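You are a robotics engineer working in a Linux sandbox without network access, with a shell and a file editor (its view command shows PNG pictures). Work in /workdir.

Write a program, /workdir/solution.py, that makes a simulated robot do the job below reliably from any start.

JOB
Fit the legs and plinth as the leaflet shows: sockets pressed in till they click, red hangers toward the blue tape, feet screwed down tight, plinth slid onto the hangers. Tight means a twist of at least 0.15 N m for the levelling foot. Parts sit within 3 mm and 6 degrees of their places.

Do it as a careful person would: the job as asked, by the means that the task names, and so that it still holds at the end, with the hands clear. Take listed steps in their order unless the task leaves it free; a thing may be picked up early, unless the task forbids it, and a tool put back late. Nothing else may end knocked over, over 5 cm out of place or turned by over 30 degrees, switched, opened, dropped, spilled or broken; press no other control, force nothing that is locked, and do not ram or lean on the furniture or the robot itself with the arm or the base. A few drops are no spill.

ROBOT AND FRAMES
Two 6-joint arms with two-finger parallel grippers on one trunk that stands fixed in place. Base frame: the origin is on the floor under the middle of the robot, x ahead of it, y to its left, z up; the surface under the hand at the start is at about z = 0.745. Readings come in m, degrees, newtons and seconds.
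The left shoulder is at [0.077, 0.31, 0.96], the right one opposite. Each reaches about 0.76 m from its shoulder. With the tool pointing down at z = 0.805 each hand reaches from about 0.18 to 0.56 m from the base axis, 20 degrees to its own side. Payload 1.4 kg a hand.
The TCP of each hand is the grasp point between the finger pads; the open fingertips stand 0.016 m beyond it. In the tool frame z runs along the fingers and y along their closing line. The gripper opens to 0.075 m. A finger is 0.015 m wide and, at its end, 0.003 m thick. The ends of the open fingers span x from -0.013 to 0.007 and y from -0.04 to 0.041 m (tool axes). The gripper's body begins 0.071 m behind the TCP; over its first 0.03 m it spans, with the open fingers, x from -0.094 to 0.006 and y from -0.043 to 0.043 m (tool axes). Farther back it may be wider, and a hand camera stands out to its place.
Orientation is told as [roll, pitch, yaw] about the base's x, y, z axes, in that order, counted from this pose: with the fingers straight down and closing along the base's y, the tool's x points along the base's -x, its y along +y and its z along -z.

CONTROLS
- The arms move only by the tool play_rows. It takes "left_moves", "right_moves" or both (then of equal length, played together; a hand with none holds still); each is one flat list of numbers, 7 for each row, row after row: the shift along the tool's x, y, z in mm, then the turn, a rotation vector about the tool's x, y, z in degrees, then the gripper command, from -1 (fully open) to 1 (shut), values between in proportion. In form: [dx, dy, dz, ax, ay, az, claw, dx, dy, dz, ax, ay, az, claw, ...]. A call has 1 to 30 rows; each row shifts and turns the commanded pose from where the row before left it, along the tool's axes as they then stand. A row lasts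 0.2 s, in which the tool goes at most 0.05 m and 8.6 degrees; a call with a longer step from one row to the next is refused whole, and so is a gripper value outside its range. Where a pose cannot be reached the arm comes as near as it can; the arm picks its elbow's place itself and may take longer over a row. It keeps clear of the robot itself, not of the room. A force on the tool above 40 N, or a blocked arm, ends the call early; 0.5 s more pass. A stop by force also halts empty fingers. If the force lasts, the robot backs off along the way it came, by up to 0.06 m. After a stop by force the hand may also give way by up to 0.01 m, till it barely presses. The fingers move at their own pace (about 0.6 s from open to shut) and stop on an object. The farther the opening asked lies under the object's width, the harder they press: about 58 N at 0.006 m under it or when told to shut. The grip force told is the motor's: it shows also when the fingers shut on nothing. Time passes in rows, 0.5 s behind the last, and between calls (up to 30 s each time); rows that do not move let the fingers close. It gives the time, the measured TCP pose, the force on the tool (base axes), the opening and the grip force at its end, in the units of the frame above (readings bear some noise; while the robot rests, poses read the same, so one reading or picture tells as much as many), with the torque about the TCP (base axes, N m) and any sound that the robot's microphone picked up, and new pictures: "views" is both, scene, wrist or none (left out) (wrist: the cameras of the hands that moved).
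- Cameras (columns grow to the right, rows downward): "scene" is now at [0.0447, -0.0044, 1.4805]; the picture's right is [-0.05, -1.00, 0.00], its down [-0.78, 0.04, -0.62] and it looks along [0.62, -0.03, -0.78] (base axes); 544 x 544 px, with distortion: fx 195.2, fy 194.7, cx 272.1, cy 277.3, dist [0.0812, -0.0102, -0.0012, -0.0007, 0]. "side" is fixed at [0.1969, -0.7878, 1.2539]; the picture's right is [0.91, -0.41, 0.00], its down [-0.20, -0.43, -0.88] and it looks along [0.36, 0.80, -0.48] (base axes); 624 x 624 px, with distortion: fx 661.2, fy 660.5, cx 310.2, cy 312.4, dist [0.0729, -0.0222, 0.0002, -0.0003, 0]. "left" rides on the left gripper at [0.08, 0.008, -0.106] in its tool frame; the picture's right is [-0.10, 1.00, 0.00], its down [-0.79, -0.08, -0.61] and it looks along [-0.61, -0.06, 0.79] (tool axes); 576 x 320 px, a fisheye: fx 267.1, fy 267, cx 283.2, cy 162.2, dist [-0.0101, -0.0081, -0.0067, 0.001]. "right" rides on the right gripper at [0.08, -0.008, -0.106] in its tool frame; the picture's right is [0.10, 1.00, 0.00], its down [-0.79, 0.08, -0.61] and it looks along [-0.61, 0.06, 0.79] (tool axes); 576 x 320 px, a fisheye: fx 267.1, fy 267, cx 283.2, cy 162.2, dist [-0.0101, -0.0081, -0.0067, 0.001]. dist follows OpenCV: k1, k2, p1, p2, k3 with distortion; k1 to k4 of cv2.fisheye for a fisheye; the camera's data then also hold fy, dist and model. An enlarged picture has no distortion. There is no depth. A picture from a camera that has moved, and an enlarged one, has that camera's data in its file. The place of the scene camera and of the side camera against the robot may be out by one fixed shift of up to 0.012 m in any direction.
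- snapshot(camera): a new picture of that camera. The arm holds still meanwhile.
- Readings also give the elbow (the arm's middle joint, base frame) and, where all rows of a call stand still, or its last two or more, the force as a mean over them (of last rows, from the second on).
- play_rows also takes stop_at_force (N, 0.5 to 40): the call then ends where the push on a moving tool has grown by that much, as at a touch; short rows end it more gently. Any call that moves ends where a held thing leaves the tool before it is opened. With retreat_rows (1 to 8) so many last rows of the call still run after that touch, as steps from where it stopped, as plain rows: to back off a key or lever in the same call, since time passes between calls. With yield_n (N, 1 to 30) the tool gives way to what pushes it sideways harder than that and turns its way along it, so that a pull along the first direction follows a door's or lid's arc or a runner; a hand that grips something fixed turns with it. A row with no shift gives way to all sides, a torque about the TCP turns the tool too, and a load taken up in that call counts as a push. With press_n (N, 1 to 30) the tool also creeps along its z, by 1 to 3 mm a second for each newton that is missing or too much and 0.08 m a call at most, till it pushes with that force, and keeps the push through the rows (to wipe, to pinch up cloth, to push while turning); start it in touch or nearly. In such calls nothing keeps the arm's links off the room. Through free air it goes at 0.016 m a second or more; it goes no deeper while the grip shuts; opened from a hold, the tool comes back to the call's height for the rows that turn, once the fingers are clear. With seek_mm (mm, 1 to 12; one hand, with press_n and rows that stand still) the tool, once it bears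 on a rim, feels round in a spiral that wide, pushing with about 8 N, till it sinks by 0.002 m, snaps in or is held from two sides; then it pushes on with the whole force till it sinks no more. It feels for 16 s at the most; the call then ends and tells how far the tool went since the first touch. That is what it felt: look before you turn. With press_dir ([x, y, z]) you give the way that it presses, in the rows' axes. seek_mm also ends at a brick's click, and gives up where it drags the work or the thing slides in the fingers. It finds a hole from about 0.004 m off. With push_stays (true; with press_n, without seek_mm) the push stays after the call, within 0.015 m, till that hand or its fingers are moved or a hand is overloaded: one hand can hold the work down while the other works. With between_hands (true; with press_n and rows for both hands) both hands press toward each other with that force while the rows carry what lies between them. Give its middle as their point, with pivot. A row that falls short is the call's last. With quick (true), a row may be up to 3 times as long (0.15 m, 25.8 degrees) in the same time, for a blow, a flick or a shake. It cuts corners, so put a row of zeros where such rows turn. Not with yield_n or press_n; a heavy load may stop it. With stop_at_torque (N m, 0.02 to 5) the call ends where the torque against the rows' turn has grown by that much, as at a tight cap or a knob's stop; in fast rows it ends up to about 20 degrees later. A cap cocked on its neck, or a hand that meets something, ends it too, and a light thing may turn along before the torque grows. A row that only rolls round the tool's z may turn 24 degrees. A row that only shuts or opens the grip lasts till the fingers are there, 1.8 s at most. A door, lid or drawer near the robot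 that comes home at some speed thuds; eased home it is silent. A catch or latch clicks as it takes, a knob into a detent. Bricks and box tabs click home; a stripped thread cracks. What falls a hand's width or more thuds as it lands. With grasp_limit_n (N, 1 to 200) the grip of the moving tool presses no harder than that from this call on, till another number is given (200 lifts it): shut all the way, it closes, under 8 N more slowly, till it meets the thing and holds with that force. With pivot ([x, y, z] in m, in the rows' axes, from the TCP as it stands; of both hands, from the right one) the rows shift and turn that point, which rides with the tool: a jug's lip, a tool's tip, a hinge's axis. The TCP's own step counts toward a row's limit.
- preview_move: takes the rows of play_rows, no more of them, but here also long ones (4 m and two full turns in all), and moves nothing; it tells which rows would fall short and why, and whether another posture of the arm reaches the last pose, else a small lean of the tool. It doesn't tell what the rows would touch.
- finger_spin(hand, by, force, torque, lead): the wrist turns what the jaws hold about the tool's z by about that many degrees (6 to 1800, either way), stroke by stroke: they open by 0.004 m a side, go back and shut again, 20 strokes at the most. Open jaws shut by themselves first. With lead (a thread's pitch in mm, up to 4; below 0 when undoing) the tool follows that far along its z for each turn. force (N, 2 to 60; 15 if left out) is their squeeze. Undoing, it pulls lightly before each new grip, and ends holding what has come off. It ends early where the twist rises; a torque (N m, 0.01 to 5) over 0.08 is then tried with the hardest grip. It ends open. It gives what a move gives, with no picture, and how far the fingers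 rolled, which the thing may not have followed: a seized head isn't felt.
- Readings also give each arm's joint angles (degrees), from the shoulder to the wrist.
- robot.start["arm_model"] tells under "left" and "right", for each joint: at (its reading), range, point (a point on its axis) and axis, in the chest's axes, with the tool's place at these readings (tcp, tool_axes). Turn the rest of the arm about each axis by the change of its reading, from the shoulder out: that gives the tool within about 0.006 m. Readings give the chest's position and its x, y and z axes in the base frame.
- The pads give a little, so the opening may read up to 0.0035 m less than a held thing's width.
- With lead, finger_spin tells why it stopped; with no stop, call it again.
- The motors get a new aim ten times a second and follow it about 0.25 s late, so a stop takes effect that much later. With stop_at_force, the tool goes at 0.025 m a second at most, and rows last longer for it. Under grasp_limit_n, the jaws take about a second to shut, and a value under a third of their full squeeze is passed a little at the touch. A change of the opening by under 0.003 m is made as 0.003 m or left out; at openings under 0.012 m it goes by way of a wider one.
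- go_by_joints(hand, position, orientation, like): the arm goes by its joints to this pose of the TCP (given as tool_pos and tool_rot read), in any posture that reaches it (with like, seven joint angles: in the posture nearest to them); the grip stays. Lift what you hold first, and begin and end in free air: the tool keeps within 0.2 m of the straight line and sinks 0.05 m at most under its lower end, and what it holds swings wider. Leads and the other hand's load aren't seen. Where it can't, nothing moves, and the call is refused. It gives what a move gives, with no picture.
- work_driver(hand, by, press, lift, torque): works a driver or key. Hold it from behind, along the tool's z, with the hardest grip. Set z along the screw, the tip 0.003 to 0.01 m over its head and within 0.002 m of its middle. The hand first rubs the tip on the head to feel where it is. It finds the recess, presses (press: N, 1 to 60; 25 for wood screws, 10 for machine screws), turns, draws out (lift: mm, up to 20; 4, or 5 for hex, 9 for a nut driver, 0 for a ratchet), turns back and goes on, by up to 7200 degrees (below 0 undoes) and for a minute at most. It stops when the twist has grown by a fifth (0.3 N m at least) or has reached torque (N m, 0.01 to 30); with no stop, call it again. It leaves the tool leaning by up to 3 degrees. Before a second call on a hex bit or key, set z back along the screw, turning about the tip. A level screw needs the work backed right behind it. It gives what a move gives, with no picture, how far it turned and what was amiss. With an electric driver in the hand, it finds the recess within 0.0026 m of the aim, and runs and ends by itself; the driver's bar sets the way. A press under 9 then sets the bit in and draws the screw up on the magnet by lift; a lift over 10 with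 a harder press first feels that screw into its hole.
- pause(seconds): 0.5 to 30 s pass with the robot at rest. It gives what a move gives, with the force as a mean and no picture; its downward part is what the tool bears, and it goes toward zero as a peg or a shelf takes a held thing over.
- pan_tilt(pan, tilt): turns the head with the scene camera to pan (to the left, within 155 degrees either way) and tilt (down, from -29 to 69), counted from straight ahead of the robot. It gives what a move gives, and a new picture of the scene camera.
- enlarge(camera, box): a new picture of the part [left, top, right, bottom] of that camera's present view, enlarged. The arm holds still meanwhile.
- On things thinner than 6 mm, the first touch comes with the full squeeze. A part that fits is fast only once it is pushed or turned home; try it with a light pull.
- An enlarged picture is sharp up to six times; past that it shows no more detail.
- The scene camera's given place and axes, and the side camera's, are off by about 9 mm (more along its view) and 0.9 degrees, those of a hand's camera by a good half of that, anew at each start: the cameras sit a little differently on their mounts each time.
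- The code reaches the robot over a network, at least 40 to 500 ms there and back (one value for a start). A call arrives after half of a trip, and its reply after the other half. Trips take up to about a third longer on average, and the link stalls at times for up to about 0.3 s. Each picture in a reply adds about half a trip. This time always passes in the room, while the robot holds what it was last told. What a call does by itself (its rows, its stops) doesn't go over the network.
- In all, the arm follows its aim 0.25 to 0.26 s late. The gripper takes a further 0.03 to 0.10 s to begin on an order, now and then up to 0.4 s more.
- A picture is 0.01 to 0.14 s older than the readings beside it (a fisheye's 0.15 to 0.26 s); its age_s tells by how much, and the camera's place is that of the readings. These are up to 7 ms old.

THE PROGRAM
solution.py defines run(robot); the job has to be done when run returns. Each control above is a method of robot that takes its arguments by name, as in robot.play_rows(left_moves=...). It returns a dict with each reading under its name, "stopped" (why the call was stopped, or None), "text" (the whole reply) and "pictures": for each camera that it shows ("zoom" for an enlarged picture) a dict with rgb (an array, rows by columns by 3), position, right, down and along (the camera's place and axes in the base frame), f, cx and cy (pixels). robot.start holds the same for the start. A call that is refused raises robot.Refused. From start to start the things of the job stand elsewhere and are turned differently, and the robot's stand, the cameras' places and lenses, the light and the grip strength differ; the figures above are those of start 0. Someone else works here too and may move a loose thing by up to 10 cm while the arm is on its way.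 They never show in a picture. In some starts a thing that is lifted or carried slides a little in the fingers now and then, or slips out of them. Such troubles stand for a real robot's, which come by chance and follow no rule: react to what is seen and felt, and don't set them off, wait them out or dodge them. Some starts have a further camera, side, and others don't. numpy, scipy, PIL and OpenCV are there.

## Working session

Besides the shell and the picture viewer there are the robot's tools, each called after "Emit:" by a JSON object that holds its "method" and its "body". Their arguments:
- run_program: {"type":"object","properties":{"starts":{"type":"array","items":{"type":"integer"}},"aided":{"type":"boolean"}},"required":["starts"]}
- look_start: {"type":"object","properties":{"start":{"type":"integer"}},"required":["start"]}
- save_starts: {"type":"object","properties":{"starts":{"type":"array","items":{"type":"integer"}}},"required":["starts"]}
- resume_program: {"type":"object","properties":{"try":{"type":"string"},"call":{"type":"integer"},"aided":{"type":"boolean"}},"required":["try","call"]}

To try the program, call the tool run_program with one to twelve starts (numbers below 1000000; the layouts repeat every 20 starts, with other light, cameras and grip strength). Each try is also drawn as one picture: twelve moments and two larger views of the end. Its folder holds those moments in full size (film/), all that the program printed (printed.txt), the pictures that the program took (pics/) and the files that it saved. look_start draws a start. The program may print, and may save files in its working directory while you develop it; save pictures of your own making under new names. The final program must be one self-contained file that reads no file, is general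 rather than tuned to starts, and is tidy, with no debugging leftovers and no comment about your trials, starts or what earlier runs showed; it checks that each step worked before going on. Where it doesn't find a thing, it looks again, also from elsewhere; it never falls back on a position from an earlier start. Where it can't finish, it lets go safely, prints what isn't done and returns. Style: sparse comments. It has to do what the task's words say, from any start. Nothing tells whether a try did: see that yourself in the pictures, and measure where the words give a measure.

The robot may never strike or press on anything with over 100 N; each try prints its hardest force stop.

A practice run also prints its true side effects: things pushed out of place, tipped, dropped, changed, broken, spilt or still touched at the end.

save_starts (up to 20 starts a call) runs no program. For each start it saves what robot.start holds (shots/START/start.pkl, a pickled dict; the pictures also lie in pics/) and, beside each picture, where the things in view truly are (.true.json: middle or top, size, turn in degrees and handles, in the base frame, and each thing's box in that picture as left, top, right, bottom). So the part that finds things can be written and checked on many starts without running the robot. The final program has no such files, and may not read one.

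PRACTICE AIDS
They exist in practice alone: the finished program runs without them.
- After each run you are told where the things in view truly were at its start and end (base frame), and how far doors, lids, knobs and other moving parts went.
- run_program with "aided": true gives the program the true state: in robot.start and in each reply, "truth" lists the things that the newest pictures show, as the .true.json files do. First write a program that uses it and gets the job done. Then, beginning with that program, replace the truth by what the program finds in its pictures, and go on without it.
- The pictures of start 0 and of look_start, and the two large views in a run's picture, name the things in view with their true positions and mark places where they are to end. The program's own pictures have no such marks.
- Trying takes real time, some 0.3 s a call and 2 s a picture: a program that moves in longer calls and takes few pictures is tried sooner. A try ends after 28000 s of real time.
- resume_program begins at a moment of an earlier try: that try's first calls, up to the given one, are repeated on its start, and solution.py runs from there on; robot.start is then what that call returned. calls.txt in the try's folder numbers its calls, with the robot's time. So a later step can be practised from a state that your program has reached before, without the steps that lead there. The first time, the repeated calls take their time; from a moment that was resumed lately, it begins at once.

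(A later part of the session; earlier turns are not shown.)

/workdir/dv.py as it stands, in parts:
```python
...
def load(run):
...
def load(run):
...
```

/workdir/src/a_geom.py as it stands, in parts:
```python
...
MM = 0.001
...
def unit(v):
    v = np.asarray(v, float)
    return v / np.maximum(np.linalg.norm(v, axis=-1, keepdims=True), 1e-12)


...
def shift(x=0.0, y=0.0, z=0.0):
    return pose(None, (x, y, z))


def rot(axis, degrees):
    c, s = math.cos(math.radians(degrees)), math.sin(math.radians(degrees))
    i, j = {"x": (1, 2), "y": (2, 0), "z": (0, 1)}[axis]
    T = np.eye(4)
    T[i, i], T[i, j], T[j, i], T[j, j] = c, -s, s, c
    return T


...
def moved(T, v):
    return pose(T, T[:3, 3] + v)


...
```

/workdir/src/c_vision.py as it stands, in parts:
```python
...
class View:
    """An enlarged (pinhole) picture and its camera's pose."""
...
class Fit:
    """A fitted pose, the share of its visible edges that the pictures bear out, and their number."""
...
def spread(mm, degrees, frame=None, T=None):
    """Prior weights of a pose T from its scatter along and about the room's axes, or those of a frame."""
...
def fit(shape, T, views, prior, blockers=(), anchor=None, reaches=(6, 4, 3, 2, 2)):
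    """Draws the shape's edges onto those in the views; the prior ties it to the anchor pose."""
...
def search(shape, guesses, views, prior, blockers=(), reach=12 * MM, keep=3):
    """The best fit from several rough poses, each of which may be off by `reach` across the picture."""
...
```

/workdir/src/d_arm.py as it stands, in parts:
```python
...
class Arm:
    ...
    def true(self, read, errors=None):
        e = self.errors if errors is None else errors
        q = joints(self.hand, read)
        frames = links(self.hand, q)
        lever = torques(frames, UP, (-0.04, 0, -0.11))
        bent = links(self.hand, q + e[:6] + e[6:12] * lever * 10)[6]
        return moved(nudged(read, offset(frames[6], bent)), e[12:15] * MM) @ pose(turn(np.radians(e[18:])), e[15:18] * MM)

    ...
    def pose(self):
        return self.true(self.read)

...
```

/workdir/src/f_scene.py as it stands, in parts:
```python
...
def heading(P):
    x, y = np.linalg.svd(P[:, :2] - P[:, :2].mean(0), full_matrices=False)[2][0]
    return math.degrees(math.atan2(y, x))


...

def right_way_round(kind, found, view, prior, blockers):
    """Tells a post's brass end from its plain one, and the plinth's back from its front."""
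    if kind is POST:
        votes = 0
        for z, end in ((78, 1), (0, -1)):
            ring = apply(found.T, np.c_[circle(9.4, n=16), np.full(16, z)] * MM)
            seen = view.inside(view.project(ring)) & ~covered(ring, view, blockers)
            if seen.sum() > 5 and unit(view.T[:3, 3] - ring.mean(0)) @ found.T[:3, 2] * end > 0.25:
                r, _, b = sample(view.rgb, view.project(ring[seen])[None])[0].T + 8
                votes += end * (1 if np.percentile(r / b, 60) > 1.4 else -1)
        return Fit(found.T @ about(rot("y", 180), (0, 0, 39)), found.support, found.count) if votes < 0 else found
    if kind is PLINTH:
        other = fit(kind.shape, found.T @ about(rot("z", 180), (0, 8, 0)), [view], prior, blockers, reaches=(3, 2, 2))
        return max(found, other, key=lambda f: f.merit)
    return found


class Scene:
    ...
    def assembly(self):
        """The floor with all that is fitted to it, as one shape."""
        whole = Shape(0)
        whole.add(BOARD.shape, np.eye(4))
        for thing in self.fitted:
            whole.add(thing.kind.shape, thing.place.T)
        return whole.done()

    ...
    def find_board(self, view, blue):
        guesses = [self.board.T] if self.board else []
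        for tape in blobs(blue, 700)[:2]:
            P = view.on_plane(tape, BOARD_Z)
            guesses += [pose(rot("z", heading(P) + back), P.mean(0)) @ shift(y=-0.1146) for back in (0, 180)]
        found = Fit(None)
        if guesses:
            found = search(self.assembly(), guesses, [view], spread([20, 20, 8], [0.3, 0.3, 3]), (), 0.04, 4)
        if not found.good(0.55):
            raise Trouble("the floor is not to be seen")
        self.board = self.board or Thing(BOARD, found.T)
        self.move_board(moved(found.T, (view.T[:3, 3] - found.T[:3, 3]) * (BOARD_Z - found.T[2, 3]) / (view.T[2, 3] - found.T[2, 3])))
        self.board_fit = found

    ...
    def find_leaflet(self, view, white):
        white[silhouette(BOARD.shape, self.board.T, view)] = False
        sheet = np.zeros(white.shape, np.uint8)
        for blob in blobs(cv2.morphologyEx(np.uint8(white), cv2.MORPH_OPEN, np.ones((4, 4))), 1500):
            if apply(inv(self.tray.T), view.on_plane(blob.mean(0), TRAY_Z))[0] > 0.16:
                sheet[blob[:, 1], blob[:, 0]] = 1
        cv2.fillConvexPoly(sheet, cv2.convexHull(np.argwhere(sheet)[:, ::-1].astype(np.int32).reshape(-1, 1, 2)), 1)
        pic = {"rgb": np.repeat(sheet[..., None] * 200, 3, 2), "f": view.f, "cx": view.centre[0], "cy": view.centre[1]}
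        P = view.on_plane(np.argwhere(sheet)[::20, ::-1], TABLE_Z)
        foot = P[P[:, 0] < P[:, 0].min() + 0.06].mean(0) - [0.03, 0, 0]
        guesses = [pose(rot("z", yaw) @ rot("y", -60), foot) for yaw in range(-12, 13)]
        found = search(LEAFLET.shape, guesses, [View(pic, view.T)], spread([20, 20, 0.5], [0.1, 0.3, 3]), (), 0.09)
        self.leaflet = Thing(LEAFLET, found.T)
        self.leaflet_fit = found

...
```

```bash
cd /workdir && cat t20.py all20.sh exp/rec.py exp/log.py exp/common.py exp/e9.py; cat dv.py sh.py
```

```text
from dv import *
NAME={'socket':(SOCKET,(0,0,8)),'post':(POST,(0,0,39)),'hanger':(HANGER,(0,7.5,8)),'levelling':(FOOT,(0,0,14.5)),'short':(PLINTH,(0,4,44))}
def run_of(n): return os.path.basename(glob.glob(f'runs/00[67]_start{n+20}')[0])
def scene_of(n):
    r=load(run_of(n));s=Scene(None);v=mosaic(r[0]['pictures']['scene'],[x['pictures']['zoom'] for x in r[1:] if x.get('tag')=='tile'])
    s.overview=lambda:v;s.survey();return s,r[0]['truth']
def picture(s):
    im=draw(s.view,[(t.kind.shape,t.T) for t in s.things],1,.7)
    m=np.dstack([s.masks['grey'],s.masks['green'],s.masks['red']]).astype(np.uint8)*255;m[~s.free]//=2
    return im,m
if __name__=='__main__':
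    ims=[]
    for n in map(int,sys.argv[1:]):
        t0=time.time();s,tr=scene_of(n);b=[t for t in tr if 'floor' in t['name']][0];d=s.board.T[:3,3]-b['centre'];d[2]=0
        pl=[x for x in s.loose if x.kind is PLINTH];tp=[t for t in tr if 'short' in t['name']][0]
        yw=math.degrees((apply(pl[0].T,[0,.004,.044])-d-tp['centre'])[0]/.38) if pl else 0
        W=pose(None,b['centre'])@rot('z',-yw)@pose(None,-d-b['centre'])
        out=[];errs=[]
        for t in tr:
            for k,(kind,c) in NAME.items():
                if k in t['name'] and not(k=='socket' and 'post' in t['name']):
                    c=[(size(apply(W@x.T,np.array(c)*MM)-t['centre'])/MM,x) for x in s.loose if x.kind is kind];e,x=min(c,key=lambda a:a[0]) if c else(999,None)
                    tilt=angle(x.T[:3,2],UP) if x else 0
                    if kind is HANGER: tilt=min(tilt,180-tilt)
                    errs.append(e)
                    if e>7 or abs(tilt-t['tilt'])>7 or x.info[1]<.8 or (kind is PLINTH and abs(wrap(yaw_of(x.T)-t['yaw']))>5): out.append(f"{kind.name} e{e:.0f} tilt {tilt:.0f}/{t['tilt']} {(x.info[0],np.round(x.info[1:],2)) if x else ''}")
        print(n,f'{time.time()-t0:.0f}s board {s.board_fit.support:.2f} tray {s.tray_fit.support:.2f} leaf {s.leaflet_fit.support:.2f} med {np.median(errs):.1f}',*out,sep=' | ',flush=True)
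        ims+=picture(s);s.view=s.masks=s.free=s.overview=None;s.robot=None;pickle.dump(([(t.kind.name,t.T) for t in s.things]),open(f'shots/scene{n}.pkl','wb'))
        cv2.imwrite(f'/tmp/s{n}.jpg',ims[-2]);cv2.imwrite(f'/tmp/m{n}.jpg',ims[-1])
    sheet(ims[:4],'/tmp/a.png',2,900)
(python3 t20.py 0 1 2 3 4 5 6 7 8 9 > /tmp/o1 2>&1 &  python3 t20.py 10 11 12 13 14 15 16 17 18 19 > /tmp/o2 2>&1; wait); cat /tmp/o1 /tmp/o2 | sed 's/array//g' | cut -c1-330


import pickle
np.set_printoptions(precision=4, suppress=True, linewidth=200)
class Recorder:
    def __init__(s, robot):
        s._r, s.start, s.Refused, s.rec, s.tag = robot, robot.start, robot.Refused, [], ''
        s._keep('start', {}, robot.start)
    def _keep(s, name, k, r):
        s.rec.append(dict(call=name, args=k, tag=s.tag, **{a: (v if a != 'pictures' else {c: {x: y for x, y in p.items() if x != 'rgb'} for c, p in v.items()}) for a, v in r.items()}))
    def __getattr__(s, name):
        def f(**k):
            r = getattr(s._r, name)(**k); s._keep(name, k, r); s.last = r
            return r
        return f
    def save(s): pickle.dump(s.rec, open('rec.pkl', 'wb'))


LOG=open('log.txt','w');DBG=[0]
def log(*a):
    print(*[np.round(x,2) if isinstance(x,(np.ndarray,float)) else x for x in a],file=LOG,flush=True)
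def mmdeg(x): return x*np.r_[[1000]*3,[57.3]*3]
def show(name,view,items,blockers=()):
    im=(255*(view.rgb/255.)**.6).astype(np.uint8)[:,:,::-1].copy()
    for k,(sh,T) in enumerate(items):
        P,u,n=seen_edges(sh,T,view,blockers)
        for q in u: cv2.circle(im,(int(round(q[0]*8)),int(round(q[1]*8))),8,[(0,255,0),(0,255,255),(255,0,255)][k%3],-1,cv2.LINE_AA,3)
    DBG[0]+=1;cv2.putText(im,f'{DBG[0]} {name}',(4,22),0,.7,(255,255,0),2)
    cv2.imwrite(f'dbg_{DBG[0]:03d}_{name.replace(" ","_")}.jpg',im,[1,85]);return DBG[0]


BOARD=board_shape();SOCKET,POST,HANGER,FOOT=socket_shape(),post_shape(),hanger_shape(),foot_shape()
SPEC={'socket':(SOCKET,34.5,16.5,range(0,360,90),8),'post':(POST,26,48,range(0,360,90),39),'hanger':(HANGER,34.9,12,(90,270),8),'foot':(FOOT,43,25,range(0,360,15),14.5)}
def viewpoint(target, distance, yaw, lean, cant=0):
    T = pointing((0,0,0), yaw, lean, cant)
    return moved(T, target - apply(T, np.array([.08,0,-.106]) + distance*np.array([-.37,0,.93])))
def home(a): return pointing((.3,.28*SIDE[a.hand],1.0),0,10)
def park(a): a.play(a.swing(pointing((.1,.53*SIDE[a.hand],.98),80*SIDE[a.hand])))
def said(a):
    t=a.reply['text'].split('\n');return [l[:150] for l in t if not l.startswith(('left_','right_','chest','head','clock','left j','right j','stops so','stopped'))]
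def setup(r):
    arms={h:Arm(r,h) for h in SIDE}
    for a in arms.values(): park(a)
    truth=r.snapshot(camera='scene')['truth'];lens=r.last['pictures']['scene']
    t=[t for t in truth if 'floor' in t['name']][0]
    B0=pose(rot('z',t['yaw']),[*t['centre'][:2],BOARD_Z])
    for a in arms.values():
        s=SIDE[a.hand];n=0
        for d,yaw,lean,cant,dx,dy in [(.24,35,20,0,-.05,.06),(.24,-85,20,0,-.05,0),(.25,-25,38,0,.03,-.03)]:
            T=viewpoint(B0[:3,3]+[dx,dy*s,0],d,yaw*s,lean,cant*s)
            if slack(joints(a.hand,T))<0: continue
            a.play(a.swing(*([home(a)] if n==0 else []),T))
            if n==0:
                v=a.look(around(apply(a.pose,[[0,y,z] for y in(-.042,.042) for z in(16*MM,-20*MM)]),.012));v.T=a.mount
                f=search(finger_shape(a.width),[pose(None,v.T[:3,2]*d*MM) for d in range(-27,28,3)],[v],spread(10,.3),reach=.016,keep=5)
                a.mount=inv(f.T)@a.mount;log('fingers',f.support,f.T[:3,3]/MM)
            n+=1;v=a.look(around(apply(B0,BOARD.corners),.03))
            t=[t for t in r.snapshot(camera='scene')['truth'] if 'floor' in t['name']][0]
            B0=pose(rot('z',t['yaw']),[*t['centre'][:2],BOARD_Z])
            g=[nudged(B0,np.r_[v.T[:3,2]*d,0,0,math.radians(y)]) for y in(-6,-3,0,3,6) for d in(-.008,0,.008)]
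            f=search(BOARD,g,[v],spread(20,4),[a.blocker()],reach=.03,keep=4);log('board',f.support,mmdeg(offset(B0,f.T)))
            if f.good(): a.learn(f.T,B0)
        a.play(a.swing(home(a)));park(a)
    return arms,B0
def from_truth(r,kind,near):
    t=min([t for t in r.snapshot(camera='scene')['truth'] if kind in t['name']],key=lambda t:size(np.array(t['centre'][:2])-near))
    T=pose(rot('z',t['yaw']),t['centre'])@shift(0,-.0075*(kind=='hanger'),-SPEC[kind][4]*MM)
    return T
def grasp(kind,yaw,lean):
    G=pointing((0,0,0),yaw,lean)@shift(2*MM,0,-2*MM);low=apply(G,np.array([[7,0,16],[-4,0,16]])*MM)[:,2].min()
    return raised(G,{'socket':6,'post':36,'hanger':2.5,'foot':15}[kind]*MM-low)
def choose(a,kind,X,goals,leans=range(0,50,5)):
    best=None
    for yaw in SPEC[kind][3]:
        for lean in leans:
            G=grasp(kind,yaw,lean)
            for Y in goals:
                s=min(slack(joints(a.hand,raised(Z@G,h))) for Z in(X,Y) for h in(0,.06))
                c=min(s,18)-abs(lean-10)*.3
                if best is None or c>best[0]: best=(c,G,Y,yaw,lean,s)
    log('choose',kind,best[3:]);return best[1],best[2]
def locate(a,kind,X,wide,name):
    sh=SPEC[kind][0];v=a.look(around(apply(X,sh.corners),.02 if wide else .008));bl=[a.blocker()]
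    pr=spread(5,[3,3,5] if kind!='foot' else [3,3,.1])
    f=search(sh,[X@rot('z',y) for y in(-8,0,8)],[v],pr,bl,reach=.015) if wide else search(sh,[X],[v],pr,bl,reach=.006)
    log(name,kind,show(name,v,[(sh,f.T)],bl),f.support,f.count,mmdeg(offset(X,f.T)));return f.T
def pick(r,a,kind,near,goals,**k):
    X=from_truth(r,kind,near);G,Y=choose(a,kind,X,goals,**k);w=SPEC[kind][1]*MM
    a.claw=1-(w+.016)/.0375
    a.play(a.swing(home(a),raised(X@G,.1),raised(X@G,.05)))
    X=from_truth(r,kind,X[:2,3]);X=locate(a,kind,X,True,'hover')
    a.glide(raised(X@G,.02));a.glide(X@G,8*MM);a.settle(X@G)
    X=locate(a,kind,X,False,'at');log('  off',mmdeg(offset(a.pose,X@G)));a.settle(X@G,1.5*MM)
    H=inv(a.pose)@X;H0=inv(G);H=pose(H0,[H[0,3],H0[1,3],H[2,3]])
    a.grip(0);log('  width',a.width*1000,a.reply[a.hand+'_grip_force'])
    st=a.glide(raised(a.pose,.08))
    if a.width<w-.005:
        log('LOST',st);a.grip(.06);return pick(r,a,kind,X[:2,3],goals,**k)
    return H,Y
def in_hand(a,kind,H,v,first=False):
    sh=SPEC[kind][0];X=a.pose@H;pr=spread([3,.7,3],[.7,4,.7 if kind!='foot' else .1],a.pose,X);bl=[a.blocker()]
    f=search(sh,[X],[v],pr,bl,reach=.004) if first else search(sh,[X],[v],pr,bl,reach=.002)
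    log('  in hand',f.support,f.count,mmdeg(offset(H,inv(a.pose)@f.T)));return inv(a.pose)@f.T
def align(a,kind,H,tshape,TT,rel,heights,extra=()):
    """TT pose of target thing, rel = seated pose of the part in it"""
    sh=SPEC[kind][0]
    for i,h in enumerate(heights):
        T=raised(TT@rel,h)@inv(H)
        if i==0 and size(offset(a.pose,T)[:3])>.04: a.play(a.swing(home(a),raised(T,.06),T))
        else: a.glide(T,6*MM);a.settle(T,.6*MM)
        v=a.look(np.r_[around(apply(a.pose@H,sh.corners),.005),around((TT@rel)[:3,3],.06 if tshape is BOARD else .035),around(apply(TT,[0,0,.03]) if tshape is POST else (TT@rel)[:3,3],.02)])
        H=in_hand(a,kind,H,v,i==0);bl=[a.blocker(),(sh.solids,a.pose@H,1.5*MM),*extra]
        pr=spread(3,.5);f=search(tshape,[TT],[v],pr,bl,reach=.008) if i==0 else search(tshape,[TT],[v],pr,bl,reach=.004)
        log('  target',show('align '+kind,v,[(sh,a.pose@H),(tshape,f.T)],[a.blocker()]),f.support,f.count,mmdeg(offset(TT@rel,f.T@rel)),'part off',mmdeg(offset(f.T@rel,a.pose@H)));TT=f.T
    T=raised(TT@rel,heights[-1])@inv(H);a.settle(T,.6*MM);log('  final off',mmdeg(offset(TT@rel,a.pose@H)))
    return H,TT
def probe(a,H,goal,steps,limit=30):
    f0=a.force.copy()
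    for dz in steps:
        st=a.play([raised(a.ordered,-dz*MM)]+[raised(a.ordered,-dz*MM)]*2)
        log('   step',dz,'off',mmdeg(offset(goal,a.pose@H)),'lag',offset(a.read,a.ordered)[:3]/MM,'F',a.force-f0,st or '',said(a) or '')
        if st or size(a.force-f0)>limit: break
def leave(a,kind):
    a.play(line(a.ordered,a.read));a.grip(SPEC[kind][1]*MM+.014);a.glide(raised(a.pose,.07))

def press(a,H,goal,forces):
    base=nudged(a.ordered,offset(a.pose,goal@inv(H)));at=H[:3,3]
    a.play(line(a.ordered,base,4*MM)+[base]*2);f0=a.force.copy();last=0
    log('   down',mmdeg(offset(goal,a.pose@H)),said(a) or '')
    for F in forces:
        st=a.play([a.pushing(base,-UP*f,at) for f in np.linspace(last,F,2+int(abs(F-last)/3))[1:]]+[a.pushing(base,-UP*F,at)]*2);last=F
        log('   F',F,'off',mmdeg(offset(goal,a.pose@H)),'lag',offset(a.read,a.ordered)[:3]/MM,'F',a.force-f0,st or '',said(a) or '')
        if st: break
def tr(r,kind,near):
    t=min([t for t in r.snapshot(camera='side')['truth'] if kind in t['name']],key=lambda t:size(np.array(t['centre'][:2])-near[:2]))
    return t['centre'],t['yaw'],t['tilt']

def nearest(r,a,kind,goals,**k):
    best=None
    for t in r.snapshot(camera='scene')['truth']:
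        if kind in t['name'] and t['tilt']<4 and t['centre'][2]<{'socket':.776,'post':.795,'foot':.772,'hanger':.765}[kind] and t['centre'][1]*SIDE[a.hand]>.1:
            d=abs(size(np.array(t['centre'][:2])-[.06,.3*SIDE[a.hand]])-.4)
            if best is None or d<best[0]: best=(d,t['centre'][:2])
    return pick(r,a,kind,best[1],goals,**k)
def tr(r,kind,near):
    t=min([t for t in r.snapshot(camera='scene')['truth'] if kind in t['name']],key=lambda t:size(np.array(t['centre'][:2])-near[:2]))
    return t['centre'],t['yaw'],t['tilt']

def nearest(r,a,kind,goals,**k):
    best=None
    for t in r.snapshot(camera='scene')['truth']:
        if kind in t['name'] and t['tilt']<4 and t['centre'][2]<{'socket':.776,'post':.795,'foot':.772,'hanger':.765}[kind] and t['centre'][1]*SIDE[a.hand]>.1:
            d=abs(size(np.array(t['centre'][:2])-[.06,.3*SIDE[a.hand]])-.38)
            if best is None or d<best[0]: best=(d,t['centre'][:2])
    return pick(r,a,kind,best[1],goals,**k)
def tr(r,kind,near):
    t=min([t for t in r.snapshot(camera='scene')['truth'] if kind in t['name']],key=lambda t:size(np.array(t['centre'][:2])-near[:2]))
    return t['centre'],t['yaw'],t['tilt']
def run(robot):
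    r=Recorder(robot)
    try: go(r)
    except Exception:
        import traceback;log(traceback.format_exc())
    finally: r.save()
def trial(a,kind,H,Y,rim,how,e,F):
    """Y seated pose; rim height of first contact; e deliberate offset"""
    Y=moved(Y,[e[0]*MM,e[1]*MM,0]);Hi=inv(H);half={'socket':17,'post':13}[kind]*MM;low={'socket':-10,'post':0}[kind]*MM
    z=lambda: round(offset(Y,a.pose@H)[2]/MM-rim/MM,1)
    if how=='corner':
        sx,sy=np.sign(Y[:3,:2].T@[1,.01,0]+Y[:3,:2].T@[0,-.5,0]);d=unit([sx,sy,0]);c=np.array([half*sx,half*sy,low]);ax=np.cross(UP,d);D=Y[:3,:3]@d
        P=lambda th,e,h: Y@pose(None,c+[e*sx*MM,e*sy*MM,rim+h*MM])@pose(turn(ax*math.radians(th)))@pose(None,-c)@Hi
        at=apply(H,c);th,e0=(10,-4.5) if kind=='post' else (7,-1.5)
    else:
        P=lambda th,e,h: raised(Y,rim+h*MM)@Hi;at=apply(H,[0,0,low]);th=e0=0
    a.glide(P(th,e0,10),8*MM);a.glide(P(th,e0,4),4*MM);a.settle(P(th,e0,4),.7*MM)
    bias=offset(a.aim(P(th,e0,4)),a.ordered)*.5;O=lambda T,f: a.pushing(nudged(a.aim(T),bias),f,at)
    zs=[];note=''
    if how=='corner':
        rows=[O(P(th,e0,h),-UP*f) for h,f in((2,0),(0,.5),(-1.5,1.5),(-2,2.5),(-2,2.5))]
        rows+=[O(P(th,e0*(1-t),-2),-UP*2.5+D*2.5*t) for t in(.25,.5,.75,1,1,1)]
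        st=a.play(rows);zs.append(z())
        rows=[O(P(t,0,-2),-UP*F+D*2.5) for t in np.linspace(th,-1,10)]
        rows+=[O(P(0,0,-2-i*.4)@H@rot('z',1.2*math.sin(i*1.3))@Hi,-UP*F+D*2.5*(1-i/14)) for i in range(15)]
        st=a.play(rows);zs.append(z())
    else:
        st=a.play([O(P(0,0,h),-UP*f) for h,f in((2,0),(0,.5),(-1,F/2),(-1,F),(-1,F))]);zs.append(z())
        if zs[-1]<-6.5 and kind=='post': note='direct'
        elif how=='seek':
            start=a.ordered
            st=a.play([a.ordered]*3,press_n=F+2,seek_mm=5,press_dir=(a.ordered[:3,:3].T@-UP).tolist());zs.append(z());note=said(a);a.ordered=a.read
        elif how=='spiral':
            n=60;rows=[]
            for i in range(n):
                rad=7*MM*min(1,(i+6)/n*1.3,(n-1-i)/8);w=i*2*math.pi/7
                rows.append(O(moved(P(0,0,-1),[rad*math.cos(w),rad*math.sin(w),0]),-UP*F))
            a.play(rows[:30]);zs.append(z());st=a.play(rows[30:]);zs.append(z())
        elif how=='rock':
            n=60;rows=[]
            for i in range(n):
                k=min(1,(i+2)/6,(n-1-i)/12);w=i*2*math.pi/10;d=np.array([math.cos(w),math.sin(w),0]);c=np.array([0,0,low])
                T=raised(Y,rim-MM)@pose(None,c)@pose(turn(np.cross(UP,d)*math.radians(4*k)))@pose(None,-c)@Hi
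                rows.append(O(T,-UP*F+Y[:3,:3]@d*1.5*k))
            a.play(rows[:30]);zs.append(z());st=a.play(rows[30:]);zs.append(z())
    log('TRIAL',kind,how,e,'z',*zs,'xy',mmdeg(offset(Y,a.pose@H))[:2]+e,st or '',note or '',said(a) if how!='seek' and said(a) else '')
    return a.reply['text']
def back(a,H,Y,rim):
    T=a.pose;a.play(line(a.ordered,a.read)+line(a.read,a.aim(raised(T,.012)),4*MM)+line(a.aim(raised(T,.012)),a.aim(raised(Y,rim+.012)@inv(H)),5*MM))
def go(r):
    arms,B=setup(r);L=arms['left'];rng=np.random.default_rng(int(r.start['pictures']['scene']['f']*100))
    sym=lambda T:[T@rot('z',y) for y in range(0,360,90)]
    ofs=lambda m: (lambda w: np.round([m*math.cos(w),m*math.sin(w)],1))(rng.uniform(0,7))
    H,Y=nearest(r,L,'socket',sym(B@shift(*SEATS[3]*MM)),leans=range(10,30,5));rel=inv(B)@Y
    done=False
    for m in(0,2,3):
        for how in('spiral','corner','rock'):
            H,B=align(L,'socket',H,BOARD,B,rel,[.022]) if how!='spiral' else align(L,'socket',H,BOARD,B,rel,[.035,.022])
            done='snap' in trial(L,'socket',H,B@rel,.010,how,ofs(m),4)
            if done: break
            back(L,H,B@rel,.010)
        if done: break
    for k in range(4):
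        if done: break
        H,B=align(L,'socket',H,BOARD,B,rel,[.022])
        t=trial(L,'socket',H,B@rel,.010,'seek',ofs(2),6)
        done='snap' in t
        if not done:
            base=L.read;L.play(line(L.ordered,base));L.play([L.pushing(base,-UP*f,H[:3,3]) for f in np.linspace(4,32,14)]+[L.pushing(base,-UP*32,H[:3,3])]*2)
            done='snap' in L.reply['text'];log('pushed',said(L),mmdeg(offset(B@rel,L.pose@H)));L.play([L.pushing(base,-UP*f,H[:3,3]) for f in np.linspace(32,0,8)])
        if not done: back(L,H,B@rel,.010)
    leave(L,'socket');S=locate(L,'socket',B@rel,False,'seated');log(tr(r,'socket',S[:3,3]),tr(r,'floor',B[:3,3]))
    H,Y=nearest(r,L,'post',sym(S@shift(z=.004)),leans=range(10,30,5));rel=inv(S)@Y
    for m in(0,0,2,2,3):
        for how in('spiral','corner','rock','seek'):
            H,S=align(L,'post',H,SOCKET,S,rel,[.032])
            trial(L,'post',H,S@rel,.0218,how,ofs(m),3.5);back(L,H,S@rel,.0218)
    log(tr(r,'floor',B[:3,3]))
    H,S=align(L,'post',H,SOCKET,S,rel,[.032]);trial(L,'post',H,S@rel,.0218,'corner',ofs(0),3.5)
    leave(L,'post');locate(L,'post',S@rel,False,'seated');L.play(L.swing(home(L)));park(L);log(tr(r,'post',S[:3,3]))
import pickle, glob, json, os, sys, time
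for _f in sorted(glob.glob('/workdir/src/*.py')): exec(compile(open(_f).read(),_f,'exec'))
np.set_printoptions(precision=4,suppress=True,linewidth=200)
def load(run):
    rec=pickle.load(open(f'/workdir/runs/{run}/rec.pkl','rb'))
    fs=sorted([f for f in glob.glob(f'/workdir/runs/{run}/pics/*.png') if not os.path.basename(f).startswith('000_')],key=lambda f:int(os.path.basename(f).split('_')[0]))
    i=0
    for r in rec:
        for c,p in r.get('pictures',{}).items():
            while not fs[i].endswith('_'+c+'.png'): i+=1
            p['rgb']=cv2.imread(fs[i])[:,:,::-1].copy();p['file']=fs[i];i+=1
    return rec
def loadpic(f):
    p=json.load(open(f[:-4]+'.json'));p={k:(np.array(v) if isinstance(v,list) else v) for k,v in p.items()};p['rgb']=cv2.imread(f)[:,:,::-1].copy();return p
def draw(view,items,scale=1,gamma=.6,blockers=()):
    im=(255*np.clip(view.rgb/255.,0,1)**gamma).astype(np.uint8)[:,:,::-1].copy()
    im=cv2.resize(im,None,fx=scale,fy=scale,interpolation=cv2.INTER_CUBIC)
    for sh,T in items:
        P,u,n=seen_edges(sh,T,view,blockers)
        for q in (u+.5)*scale-.5: cv2.circle(im,(int(round(q[0]*8)),int(round(q[1]*8))),8,(0,255,0),-1,cv2.LINE_AA,3)
    return im
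def sheet(ims,f,cols=3,w=None):
    if w: ims=[cv2.resize(i,(w,int(i.shape[0]*w/i.shape[1])),interpolation=cv2.INTER_AREA) for i in ims]
    H=max(i.shape[0] for i in ims);W=max(i.shape[1] for i in ims)
    ims=[np.pad(i,((0,H-i.shape[0]),(0,W-i.shape[1]),(0,0))) for i in ims]
    while len(ims)%cols: ims.append(ims[0]*0)
    cv2.imwrite(f,np.vstack([np.hstack(ims[i:i+cols]) for i in range(0,len(ims),cols)]))
def fit_dims(maker,dims,obs,prior,rounds=(6,4,3,3,2,2,2),fixed={}):
    """obs: list of [view,T,blockers]; refines dims (dict) and poses"""
    names=list(dims);x=np.array([dims[n] for n in names],float);x0=x.copy();anch=[o[1] for o in obs]
    for reach in rounds:
        sh=maker(**dict(zip(names,x)),**fixed);alt=[maker(**dict(zip(names,x+d*.02)),**fixed) for d in np.eye(len(x))]
        n=len(x)+6*len(obs);H=np.zeros((n,n));b=np.zeros(n);H[:len(x),:len(x)]=np.eye(len(x))*.3;b[:len(x)]=(x0-x)*.3;sup=[]
        for k,(v,T,bl) in enumerate(obs):
            P,u,nr=seen_edges(sh,T,v,bl);gap,cl=find_edges(v,u,nr,reach);W=apply(T,P);C=apply(inv(v.T),W)
            g=np.c_[nr,-(nr*C[:,:2]).sum(1)/C[:,2]]*v.f/C[:,2:]@v.T[:3,:3].T
            J=np.zeros((len(P),n));i=len(x)+6*k;J[:,i:i+6]=np.c_[g,np.cross(W-T[:3,3],g)]
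            for j,a in enumerate(alt):
                P2,u2,n2=seen_edges(a,T,v,bl);D=np.linalg.norm(P[:,None]-P2[None],axis=2);m=D.argmin(1)
                J[:,j]=((u2[m]-u)*nr).sum(1)/.02*(D.min(1)<6e-5)
            w=cl/(1+(gap/(.35*reach))**2)**2;H+=J.T@(J*w[:,None]);b+=J.T@(gap*w)
            H[i:i+6,i:i+6]+=prior;b[i:i+6]+=prior@offset(T,anch[k]);sup.append((cl*(abs(gap)<1.5)).mean())
        d=np.linalg.solve(H,b);x+=d[:len(x)]
        for k,o in enumerate(obs): o[1]=nudged(o[1],d[len(x)+6*k:len(x)+6*k+6])
    print({n:round(float(a),2) for n,a in zip(names,x)},'sd',np.sqrt(np.diag(np.linalg.inv(H)))[:len(x)],'support',np.round(sup,2))
    return dict(zip(names,x))
def load(run):
    rec=pickle.load(open(f'/workdir/runs/{run}/rec.pkl','rb'))
    allf=sorted(glob.glob(f'/workdir/runs/{run}/pics/*.png'),key=lambda f:int(os.path.basename(f).split('_')[0]))
    fs=[f for f in allf if not os.path.basename(f).startswith('000_')]
    i=0
    for r in rec:
        for c,p in r.get('pictures',{}).items():
            if r.get('call')=='start': p['file']=f'/workdir/runs/{run}/pics/000_{c}.png'
            else:
                while not fs[i].endswith('_'+c+'.png'): i+=1
                p['file']=fs[i];i+=1
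            p['rgb']=cv2.imread(p['file'])[:,:,::-1].copy()
    return rec
class Fake:
    def __init__(s,start): s.start=start
import sys,glob,cv2,numpy as np
run=sys.argv[1];sel=sys.argv[2:]
fs=sorted(glob.glob(f'/workdir/runs/{run}/dbg_*.jpg'))
w=400;cols=4
if sel and sel[0].startswith('w'): w=int(sel[0][1:]);cols=1600//w;sel=sel[1:]
if sel:
    want=set()
    for s in sel:
        a=s.split('-');want|=set(range(int(a[0]),int(a[-1])+1))
    fs=[f for f in fs if int(f.split('dbg_')[1].split('_')[0]) in want]
ims=[cv2.imread(f) for f in fs];ims=[cv2.resize(i,(w,w),interpolation=cv2.INTER_AREA) for i in ims];cols=min(cols,len(ims))
while len(ims)%cols: ims.append(ims[0]*0)
cv2.imwrite('/tmp/a.png',np.vstack([np.hstack(ims[i:i+cols]) for i in range(0,len(ims),cols)]))
```

```bash
cd /workdir && ls runs | head -50; ls shots; ls shots/0; python3 - <<'E'
import json
d=json.load(open('shots/0/pics/000_scene.true.json'))
print(json.dumps(d)[:3000])
E
```

```text
002_start0
003_start0
004_start0
004_start8
005_start1
005_start7
006_start20
006_start21
006_start22
006_start23
006_start24
006_start25
006_start26
006_start27
006_start28
006_start29
006_start30
006_start31
007_start32
007_start33
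007_start34
007_start35
007_start36
007_start37
007_start38
007_start39
008_start0
009_start41
009_start42
009_start43
009_start44
009_start55
009_start8
010_start18
011_start18
012_start10
012_start13
012_start17
012_start18
013_start10
013_start18
013_start6
0
1
10
11
12
13
14
15
16
17
18
19
2
3
4
5
6
7
8
9
scene0.pkl
scene1.pkl
scene10.pkl
scene11.pkl
scene2.pkl
scene3.pkl
scene4.pkl
scene5.pkl
scene6.pkl
scene7.pkl
scene8.pkl
scene9.pkl
pics
start.pkl
{"time_s": 0.0, "things": [{"name": "upturned unit floor", "centre": [0.517, -0.01, 0.765], "size": [0.268, 0.24, 0.018], "yaw": -94.0, "tilt": 0, "foot_top_z": [0.756, 0.774], "box": [233, 268, 301, 317]}, {"name": "square leg post", "centre": [0.562, 0.248, 0.793], "size": [0.026, 0.026, 0.078], "yaw": -9.0, "tilt": 0, "foot_top_z": [0.754, 0.832], "box": [202, 272, 214, 288]}, {"name": "square leg post", "centre": [0.431, 0.195, 0.793], "size": [0.026, 0.026, 0.078], "yaw": 44.0, "tilt": 0, "foot_top_z": [0.754, 0.832], "box": [209, 297, 223, 315]}, {"name": "square leg post", "centre": [0.526, 0.348, 0.793], "size": [0.026, 0.026, 0.078], "yaw": 71.0, "tilt": 0, "foot_top_z": [0.754, 0.832], "box": [174, 280, 190, 296]}, {"name": "square leg post", "centre": [0.356, 0.234, 0.793], "size": [0.026, 0.026, 0.078], "yaw": -1.0, "tilt": 0, "foot_top_z": [0.754, 0.832], "box": [195, 317, 210, 333]}, {"name": "plinth hanger", "centre": [0.383, -0.244, 0.762], "size": [0.035, 0.05, 0.016], "yaw": -170.0, "tilt": 0, "foot_top_z": [0.754, 0.77], "box": [320, 311, 336, 322]}, {"name": "plinth hanger", "centre": [0.453, -0.301, 0.762], "size": [0.035, 0.05, 0.016], "yaw": -27.0, "tilt": 0, "foot_top_z": [0.754, 0.77], "box": [331, 295, 344, 306]}, {"name": "short plinth", "centre": [0.497, -0.404, 0.798], "size": [0.268, 0.024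, 0.088], "yaw": 179.0, "tilt": 0, "foot_top_z": [0.754, 0.842], "box": [354, 255, 384, 320]}, {"name": "knock in leg socket", "centre": [0.352, 0.385, 0.768], "size": [0.05, 0.05, 0.036], "yaw": 53.0, "tilt": 15, "foot_top_z": [0.744, 0.792], "box": [153, 323, 173, 342]}, {"name": "knock in leg socket", "centre": [0.645, 0.336, 0.772], "size": [0.05, 0.05, 0.036], "yaw": -64.0, "tilt": 0, "foot_top_z": [0.754, 0.79], "box": [186, 264, 199, 277]}, {"name": "knock in leg socket", "centre": [0.428, 0.286, 0.772], "size": [0.05, 0.05, 0.036], "yaw": -30.0, "tilt": 0, "foot_top_z": [0.754, 0.79], "box": [185, 304, 204, 319]}, {"name": "knock in leg socket", "centre": [0.642, 0.256, 0.772], "size": [0.05, 0.05, 0.036], "yaw": -154.0, "tilt": 0, "foot_top_z": [0.754, 0.79], "box": [204, 263, 218, 275]}, {"name": "levelling foot", "centre": [0.599, -0.224, 0.769], "size": [0.044, 0.044, 0.029], "yaw": -91.0, "tilt": 0, "foot_top_z": [0.754, 0.783]}, {"name": "levelling foot", "centre": [0.357, -0.317, 0.768], "size": [0.044, 0.044, 0.029], "yaw": 0.0, "tilt": 0, "foot_top_z": [0.754, 0.783], "box": [344, 314, 357, 326]}, {"name": "levelling foot", "centre": [0.519, -0.223, 0.769], "size": [0.044, 0.044, 0.029], "yaw": -91.0, "tilt": 0, "foot_top_z": [0.754, 0.783], "box": [318, 282, 323, 290]}, {"name": "levelling foot", "centre": [0.518, -0.303, 0.769], "size": [0.044, 0.044, 0.029], "yaw": -91.0, "tilt": 0, "foot_top_z": [0.754, 0.783]}]}
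```

View /workdir/start0/pics/000_side.png

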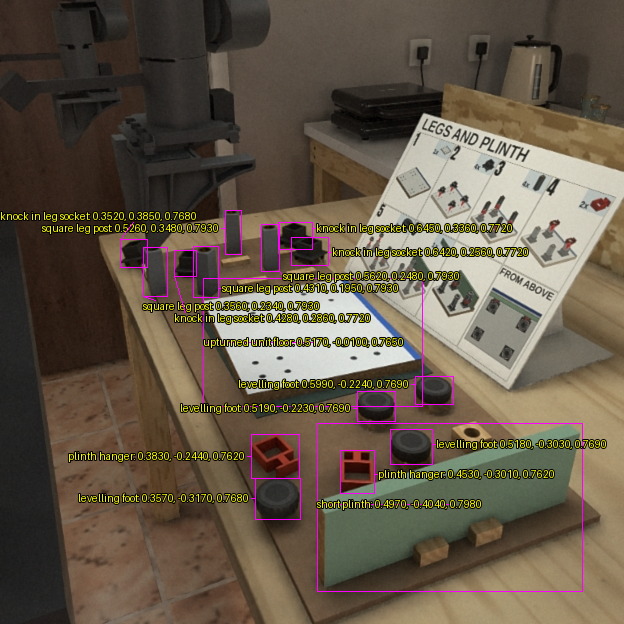

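```bash
cd /workdir && python3 - <<'E'
import json
for n in range(20):
    d=json.load(open(f'shots/{n}/pics/000_scene.true.json'))['things']
    s={}
    for t in d:
        k=[k for k in ('floor','socket','post','hanger','foot','plinth') if k in t['name']][0]
        s.setdefault(k,[]).append(f"({t['centre'][0]*100:.0f},{t['centre'][1]*100:.0f}{',t%d'%t['tilt'] if t['tilt']>3 else ''}{',y%d'%t['yaw'] if k in('floor','plinth') else ''})")
    print(n,' '.join(k[:2]+''.join(v) for k,v in sorted(s.items())))
E
```

```text
0 fl(52,-1,y-94) fo(60,-22)(36,-32)(52,-22)(52,-30) ha(38,-24)(45,-30) pl(50,-40,y179) po(56,25)(43,20)(53,35)(36,23) so(35,38,t15)(64,34)(43,29)(64,26)
1 fl(56,-4,y-90) fo(42,-23)(69,-35)(57,-28)(58,-37) ha(40,-4)(50,-32) pl(55,-42,y180) po(60,15)(41,19)(40,31)(77,31,t90) so(65,33)(52,39,t15)(47,27)(51,17)
2 fl(51,-6,y-90) fo(62,-28)(61,-36)(45,-26)(52,-34) ha(34,-20)(43,-38) pl(50,-44,y-180) po(42,16)(44,25)(34,29)(35,12) so(51,31)(53,23)(37,38,t15)(62,33)
3 fl(41,1,y-90) fo(54,-16)(50,-27)(35,-17)(42,-27) ha(24,-30,t15)(34,-26) pl(43,-34,y6) po(45,29)(27,41)(26,22)(24,2) so(55,39,t12)(37,35)(45,39)(28,33)
4 fl(43,6,y-13) fo(55,-14)(55,-26)(46,-16)(45,-27) ha(32,-13)(36,-26) pl(45,-32,y-180) po(52,25)(39,46)(30,38)(57,24) so(59,31)(46,48,t15)(55,42)(46,28)
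5 fl(51,10,y-89) fo(43,-9)(65,-16)(33,8,t45)(52,-21) ha(34,-10,t18)(45,-18) pl(51,-28,y-179) po(47,52)(34,28)(44,34)(68,33,t56) so(34,38,t15)(59,32)(49,45)(40,50)
6 fl(46,8,y-91) fo(57,-14)(54,-20)(48,-14)(48,-25) ha(41,-14)(38,-21) pl(44,-30,y179) po(52,41)(31,12)(39,35)(34,32) so(46,47)(28,22,t15)(30,45)(55,46)
7 fl(41,11,y-91) fo(22,-14,t94)(43,-14)(57,-13)(33,-30) ha(24,0)(34,-16) pl(52,-30,y25) po(25,20)(26,29)(49,29)(30,59,t90) so(50,45)(53,37)(24,40,t15)(36,54,t15)
8 fl(46,-3,y-89) fo(50,-23)(58,-32,t45)(29,-24)(46,-29) ha(30,-35)(38,-30) pl(45,-42,y-179) po(40,17)(30,3)(56,25)(52,25) so(43,39,t15)(42,28)(28,31,t15)(54,38,t15)
9 fl(41,10,y-90) fo(57,-16)(47,-16)(36,-14)(29,-18) ha(26,-10)(35,-23) pl(40,-28,y-180) po(37,58,t90)(36,40)(30,48)(42,38) so(24,35,t15)(53,29)(56,41,t15)(45,50)
10 fl(46,-1,y-89) fo(56,-18)(55,-25)(47,-21)(44,-31) ha(38,-20)(37,-27) pl(45,-39,y-179) po(48,44)(33,44)(31,30)(34,26) so(57,36)(56,24)(46,33)(42,18)
11 fl(46,1,y-90) fo(28,-5)(58,-29)(43,-21)(47,-27) ha(30,-23)(40,-31) pl(45,-37,y-180) po(31,28)(67,24,t89)(64,19,t36)(35,34) so(57,39)(43,30)(36,20)(47,40)
12 fl(48,1,y-91) fo(56,-19)(60,-28)(48,-19)(44,-27) ha(30,-25,t17)(34,-35) pl(58,-41,y19) po(29,25)(34,32)(31,-3)(33,21) so(32,44,t15)(56,23)(44,34)(47,23)
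13 fl(51,8,y-89) fo(61,-17)(62,-25)(36,-16)(49,-25) ha(46,-17)(36,-23) pl(51,-33,y-178) po(40,38)(50,43)(35,19)(43,25) so(64,37,t15)(59,46)(51,31)(44,47,t15)
14 fl(52,-10,y-89) fo(33,-30,t45)(63,-40)(52,-30)(50,-36) ha(35,-11)(43,-39) pl(58,-51,y19) po(49,18)(42,16)(40,38,t90)(62,8) so(56,31)(35,10,t15)(60,18)(36,34,t15)
15 fl(35,7,y180) fo(54,-10)(55,-22)(42,-10)(39,-19) ha(32,-8)(25,-18) pl(40,-28,y180) po(55,27)(37,29)(26,42)(49,22) so(57,46,t15)(37,37)(38,47)(25,24,t15)
16 fl(41,4,y-90) fo(25,-11)(56,-22,t64)(25,11)(38,-25) ha(25,-18)(30,-28) pl(40,-35,y180) po(25,30)(29,52,t90)(61,36,t90)(25,42) so(42,35)(31,30)(40,45)(30,23)
17 fl(46,6,y-90) fo(58,-13)(60,-23)(47,-14)(46,-26) ha(30,-10)(33,-25) pl(45,-32,y-180) po(46,41)(37,52,t90)(54,39)(53,44) so(60,37,t15)(51,29)(42,33)(38,25)
18 fl(47,-0,y-91) fo(55,-21)(60,-32)(47,-21)(51,-33) ha(30,3,t16)(34,-32) pl(45,-39,y179) po(34,39)(39,44)(59,39)(30,-3) so(56,30)(37,21)(38,29)(50,39)
19 fl(41,2,y-90) fo(48,-14,t45)(53,-26)(41,-18)(42,-30) ha(32,-16)(33,-25) pl(40,-37,y-180) po(46,42)(52,41)(38,40)(44,38) so(55,28,t15)(47,20)(25,38)(36,20)
```

```bash
cd /workdir && python3 - <<'E'
import re
s=open('src/f_scene.py').read()
s=s.replace('''            guesses += [pose(rot("z", heading(P) + back), P.mean(0)) @ shift(y=-0.1146) for back in (0, 180)]
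        found = Fit(None)
        if guesses:
            found = search(self.assembly(), guesses, [view], spread([20, 20, 8], [0.3, 0.3, 3]), (), 0.04, 4)''','''            guesses += [pose(rot("z", heading(P) + back), P.mean(0)) @ shift(y=-0.1146) for back in (0, 180)]
        found = Fit(None)
        if guesses:
            found = search(self.assembly(), deeper(guesses, view, 12 * MM), [view], spread([20, 20, 8], [0.3, 0.3, 3]), (), 0.02, 6)''')
s=s.replace('''def right_way_round(''','''def deeper(guesses, view, step, steps=(0, -1, 1)):
    """Each guess also nearer to the camera and farther from it."""
    return [moved(T, unit(T[:3, 3] - view.T[:3, 3]) * step * i) for T in guesses for i in steps]


def right_way_round(''')
s=s.replace('''found = search(LEAFLET.shape, guesses, [View(pic, view.T)], spread([20, 20, 0.5], [0.1, 0.3, 3]), (), 0.09)''','''outline, prior = [View(pic, view.T)], spread([20, 20, 0.5], [0.1, 0.3, 3])
        found = search(LEAFLET.shape, guesses, outline, prior, (), 0.09, 6)
        found = fit(LEAFLET.shape, found.T, outline, prior, reaches=(24, 16, 12, 8, 4, 3))''')
open('src/f_scene.py','w').write(s)
E
sh all20.sh
```

```text
0 | 8s board 1.00 tray 0.72 leaf 1.00 med 2.3
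1 | 9s board 1.00 tray 0.81 leaf 1.00 med 2.3
2 | 8s board 1.00 tray 0.73 leaf 1.00 med 2.0 | post e94 tilt 1/0 ('as usual', ([0.95, 0.67]))
3 | 31s board 1.00 tray 0.69 leaf 0.99 med 2.5 | hanger e2 tilt 22/15 ('as usual', ([0.91, 0.86])) | socket e8 tilt 18/12 ('any way', ([0.81, 0.78]))
4 | 16s board 1.00 tray 0.70 leaf 0.65 med 3.5 | plinth e8 tilt 3/0 ('any way', ([0.81, 0.74]))
5 | 16s board 0.99 tray 0.77 leaf 0.93 med 2.2 | socket e4 tilt 9/0 ('as usual', ([0.84, 0.7 ]))
6 | 15s board 0.99 tray 0.79 leaf 0.47 med 2.3 | socket e6 tilt 8/0 ('as usual', ([0.86, 0.85]))
7 | 13s board 1.00 tray 0.78 leaf 1.00 med 5.0 | post e7 tilt 90/90 ('lying', ([0.97, 0.81])) | hanger e4 tilt 16/0 ('as usual', ([0.91, 0.94])) | plinth e9 tilt 1/0 ('as usual', ([0.98, 0.93])) | socket e6 tilt 8/0 ('as usual', ([0.89, 0.88]))
8 | 17s board 1.00 tray 0.74 leaf 1.00 med 2.3 | socket e17 tilt 17/15 ('any way', ([0.74, 0.65]))
9 | 10s board 1.00 tray 0.73 leaf 1.00 med 1.9 | socket e7 tilt 18/15 ('as usual', ([0.83, 0.76]))
10 | 8s board 1.00 tray 0.76 leaf 1.00 med 2.9
11 | 15s board 1.00 tray 0.72 leaf 0.98 med 2.6 | post e61 tilt 88/36 ('lying', ([0.96, 0.73])) | socket e8 tilt 9/0 ('as usual', ([0.88, 0.88])) | socket e4 tilt 10/0 ('as usual', ([0.87, 0.9 ]))
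12 | 13s board 1.00 tray 0.78 leaf 1.00 med 4.8 | post e67 tilt 1/0 ('as usual', ([0.97, 0.54])) | post e243 tilt 1/0 ('as usual', ([0.97, 0.54])) | plinth e9 tilt 1/0 ('as usual', ([0.99, 0.91]))
13 | 19s board 0.99 tray 0.76 leaf 0.52 med 2.9 | socket e9 tilt 8/0 ('any way', ([0.84, 0.8 ])) | socket e146 tilt 8/15 ('any way', ([0.84, 0.8 ]))
14 | 19s board 1.00 tray 0.80 leaf 0.94 med 3.6 | plinth e9 tilt 1/0 ('as usual', ([0.98, 0.94])) | foot e8 tilt 3/1 ('as usual', ([0.95, 0.72]))
15 | 10s board 1.00 tray 0.69 leaf 0.99 med 2.2
16 | 16s board 1.00 tray 0.71 leaf 1.00 med 2.0 | post e7 tilt 93/90 ('lying', ([0.93, 0.86])) | hanger e3 tilt 9/0 ('as usual', ([0.9 , 0.83])) | socket e5 tilt 9/0 ('as usual', ([0.88, 0.87])) | foot e94 tilt 130/64 ('any way', ([0.78, 0.75]))
17 | 10s board 1.00 tray 0.74 leaf 1.00 med 3.2 | post e12 tilt 91/90 ('lying', ([0.95, 0.87])) | socket e4 tilt 12/0 ('as usual', ([0.9 , 0.88]))
18 | 8s board 1.00 tray 0.71 leaf 1.00 med 2.9 | socket e4 tilt 10/0 ('as usual', ([0.91, 0.84])) | socket e6 tilt 9/0 ('as usual', ([0.89, 0.82]))
19 | 13s board 1.00 tray 0.74 leaf 0.97 med 2.7 | post e53 tilt 1/0 ('as usual', ([0.97, 0.8 ])) | socket e4 tilt 10/1 ('as usual', ([0.91, 0.88]))
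```

```bash
cd /workdir && python3 - <<'E'
import cv2,numpy as np
ims=[]
for n in (2,12,13,19,16,11):
    a=cv2.imread(f'/tmp/s{n}.jpg');print(a.shape)
    a=a[100:720,60:700] if n!=16 else a[100:720,560:1200]
    cv2.putText(a,str(n),(5,25),0,1,(0,255,255),2);ims.append(a)
cv2.imwrite('/tmp/a.png',np.vstack([np.hstack(ims[:3]),np.hstack(ims[3:])]))
E
```

```text
(760, 1360, 3)
(760, 1360, 3)
(760, 1360, 3)
(760, 1360, 3)
(760, 1360, 3)
(760, 1360, 3)
```

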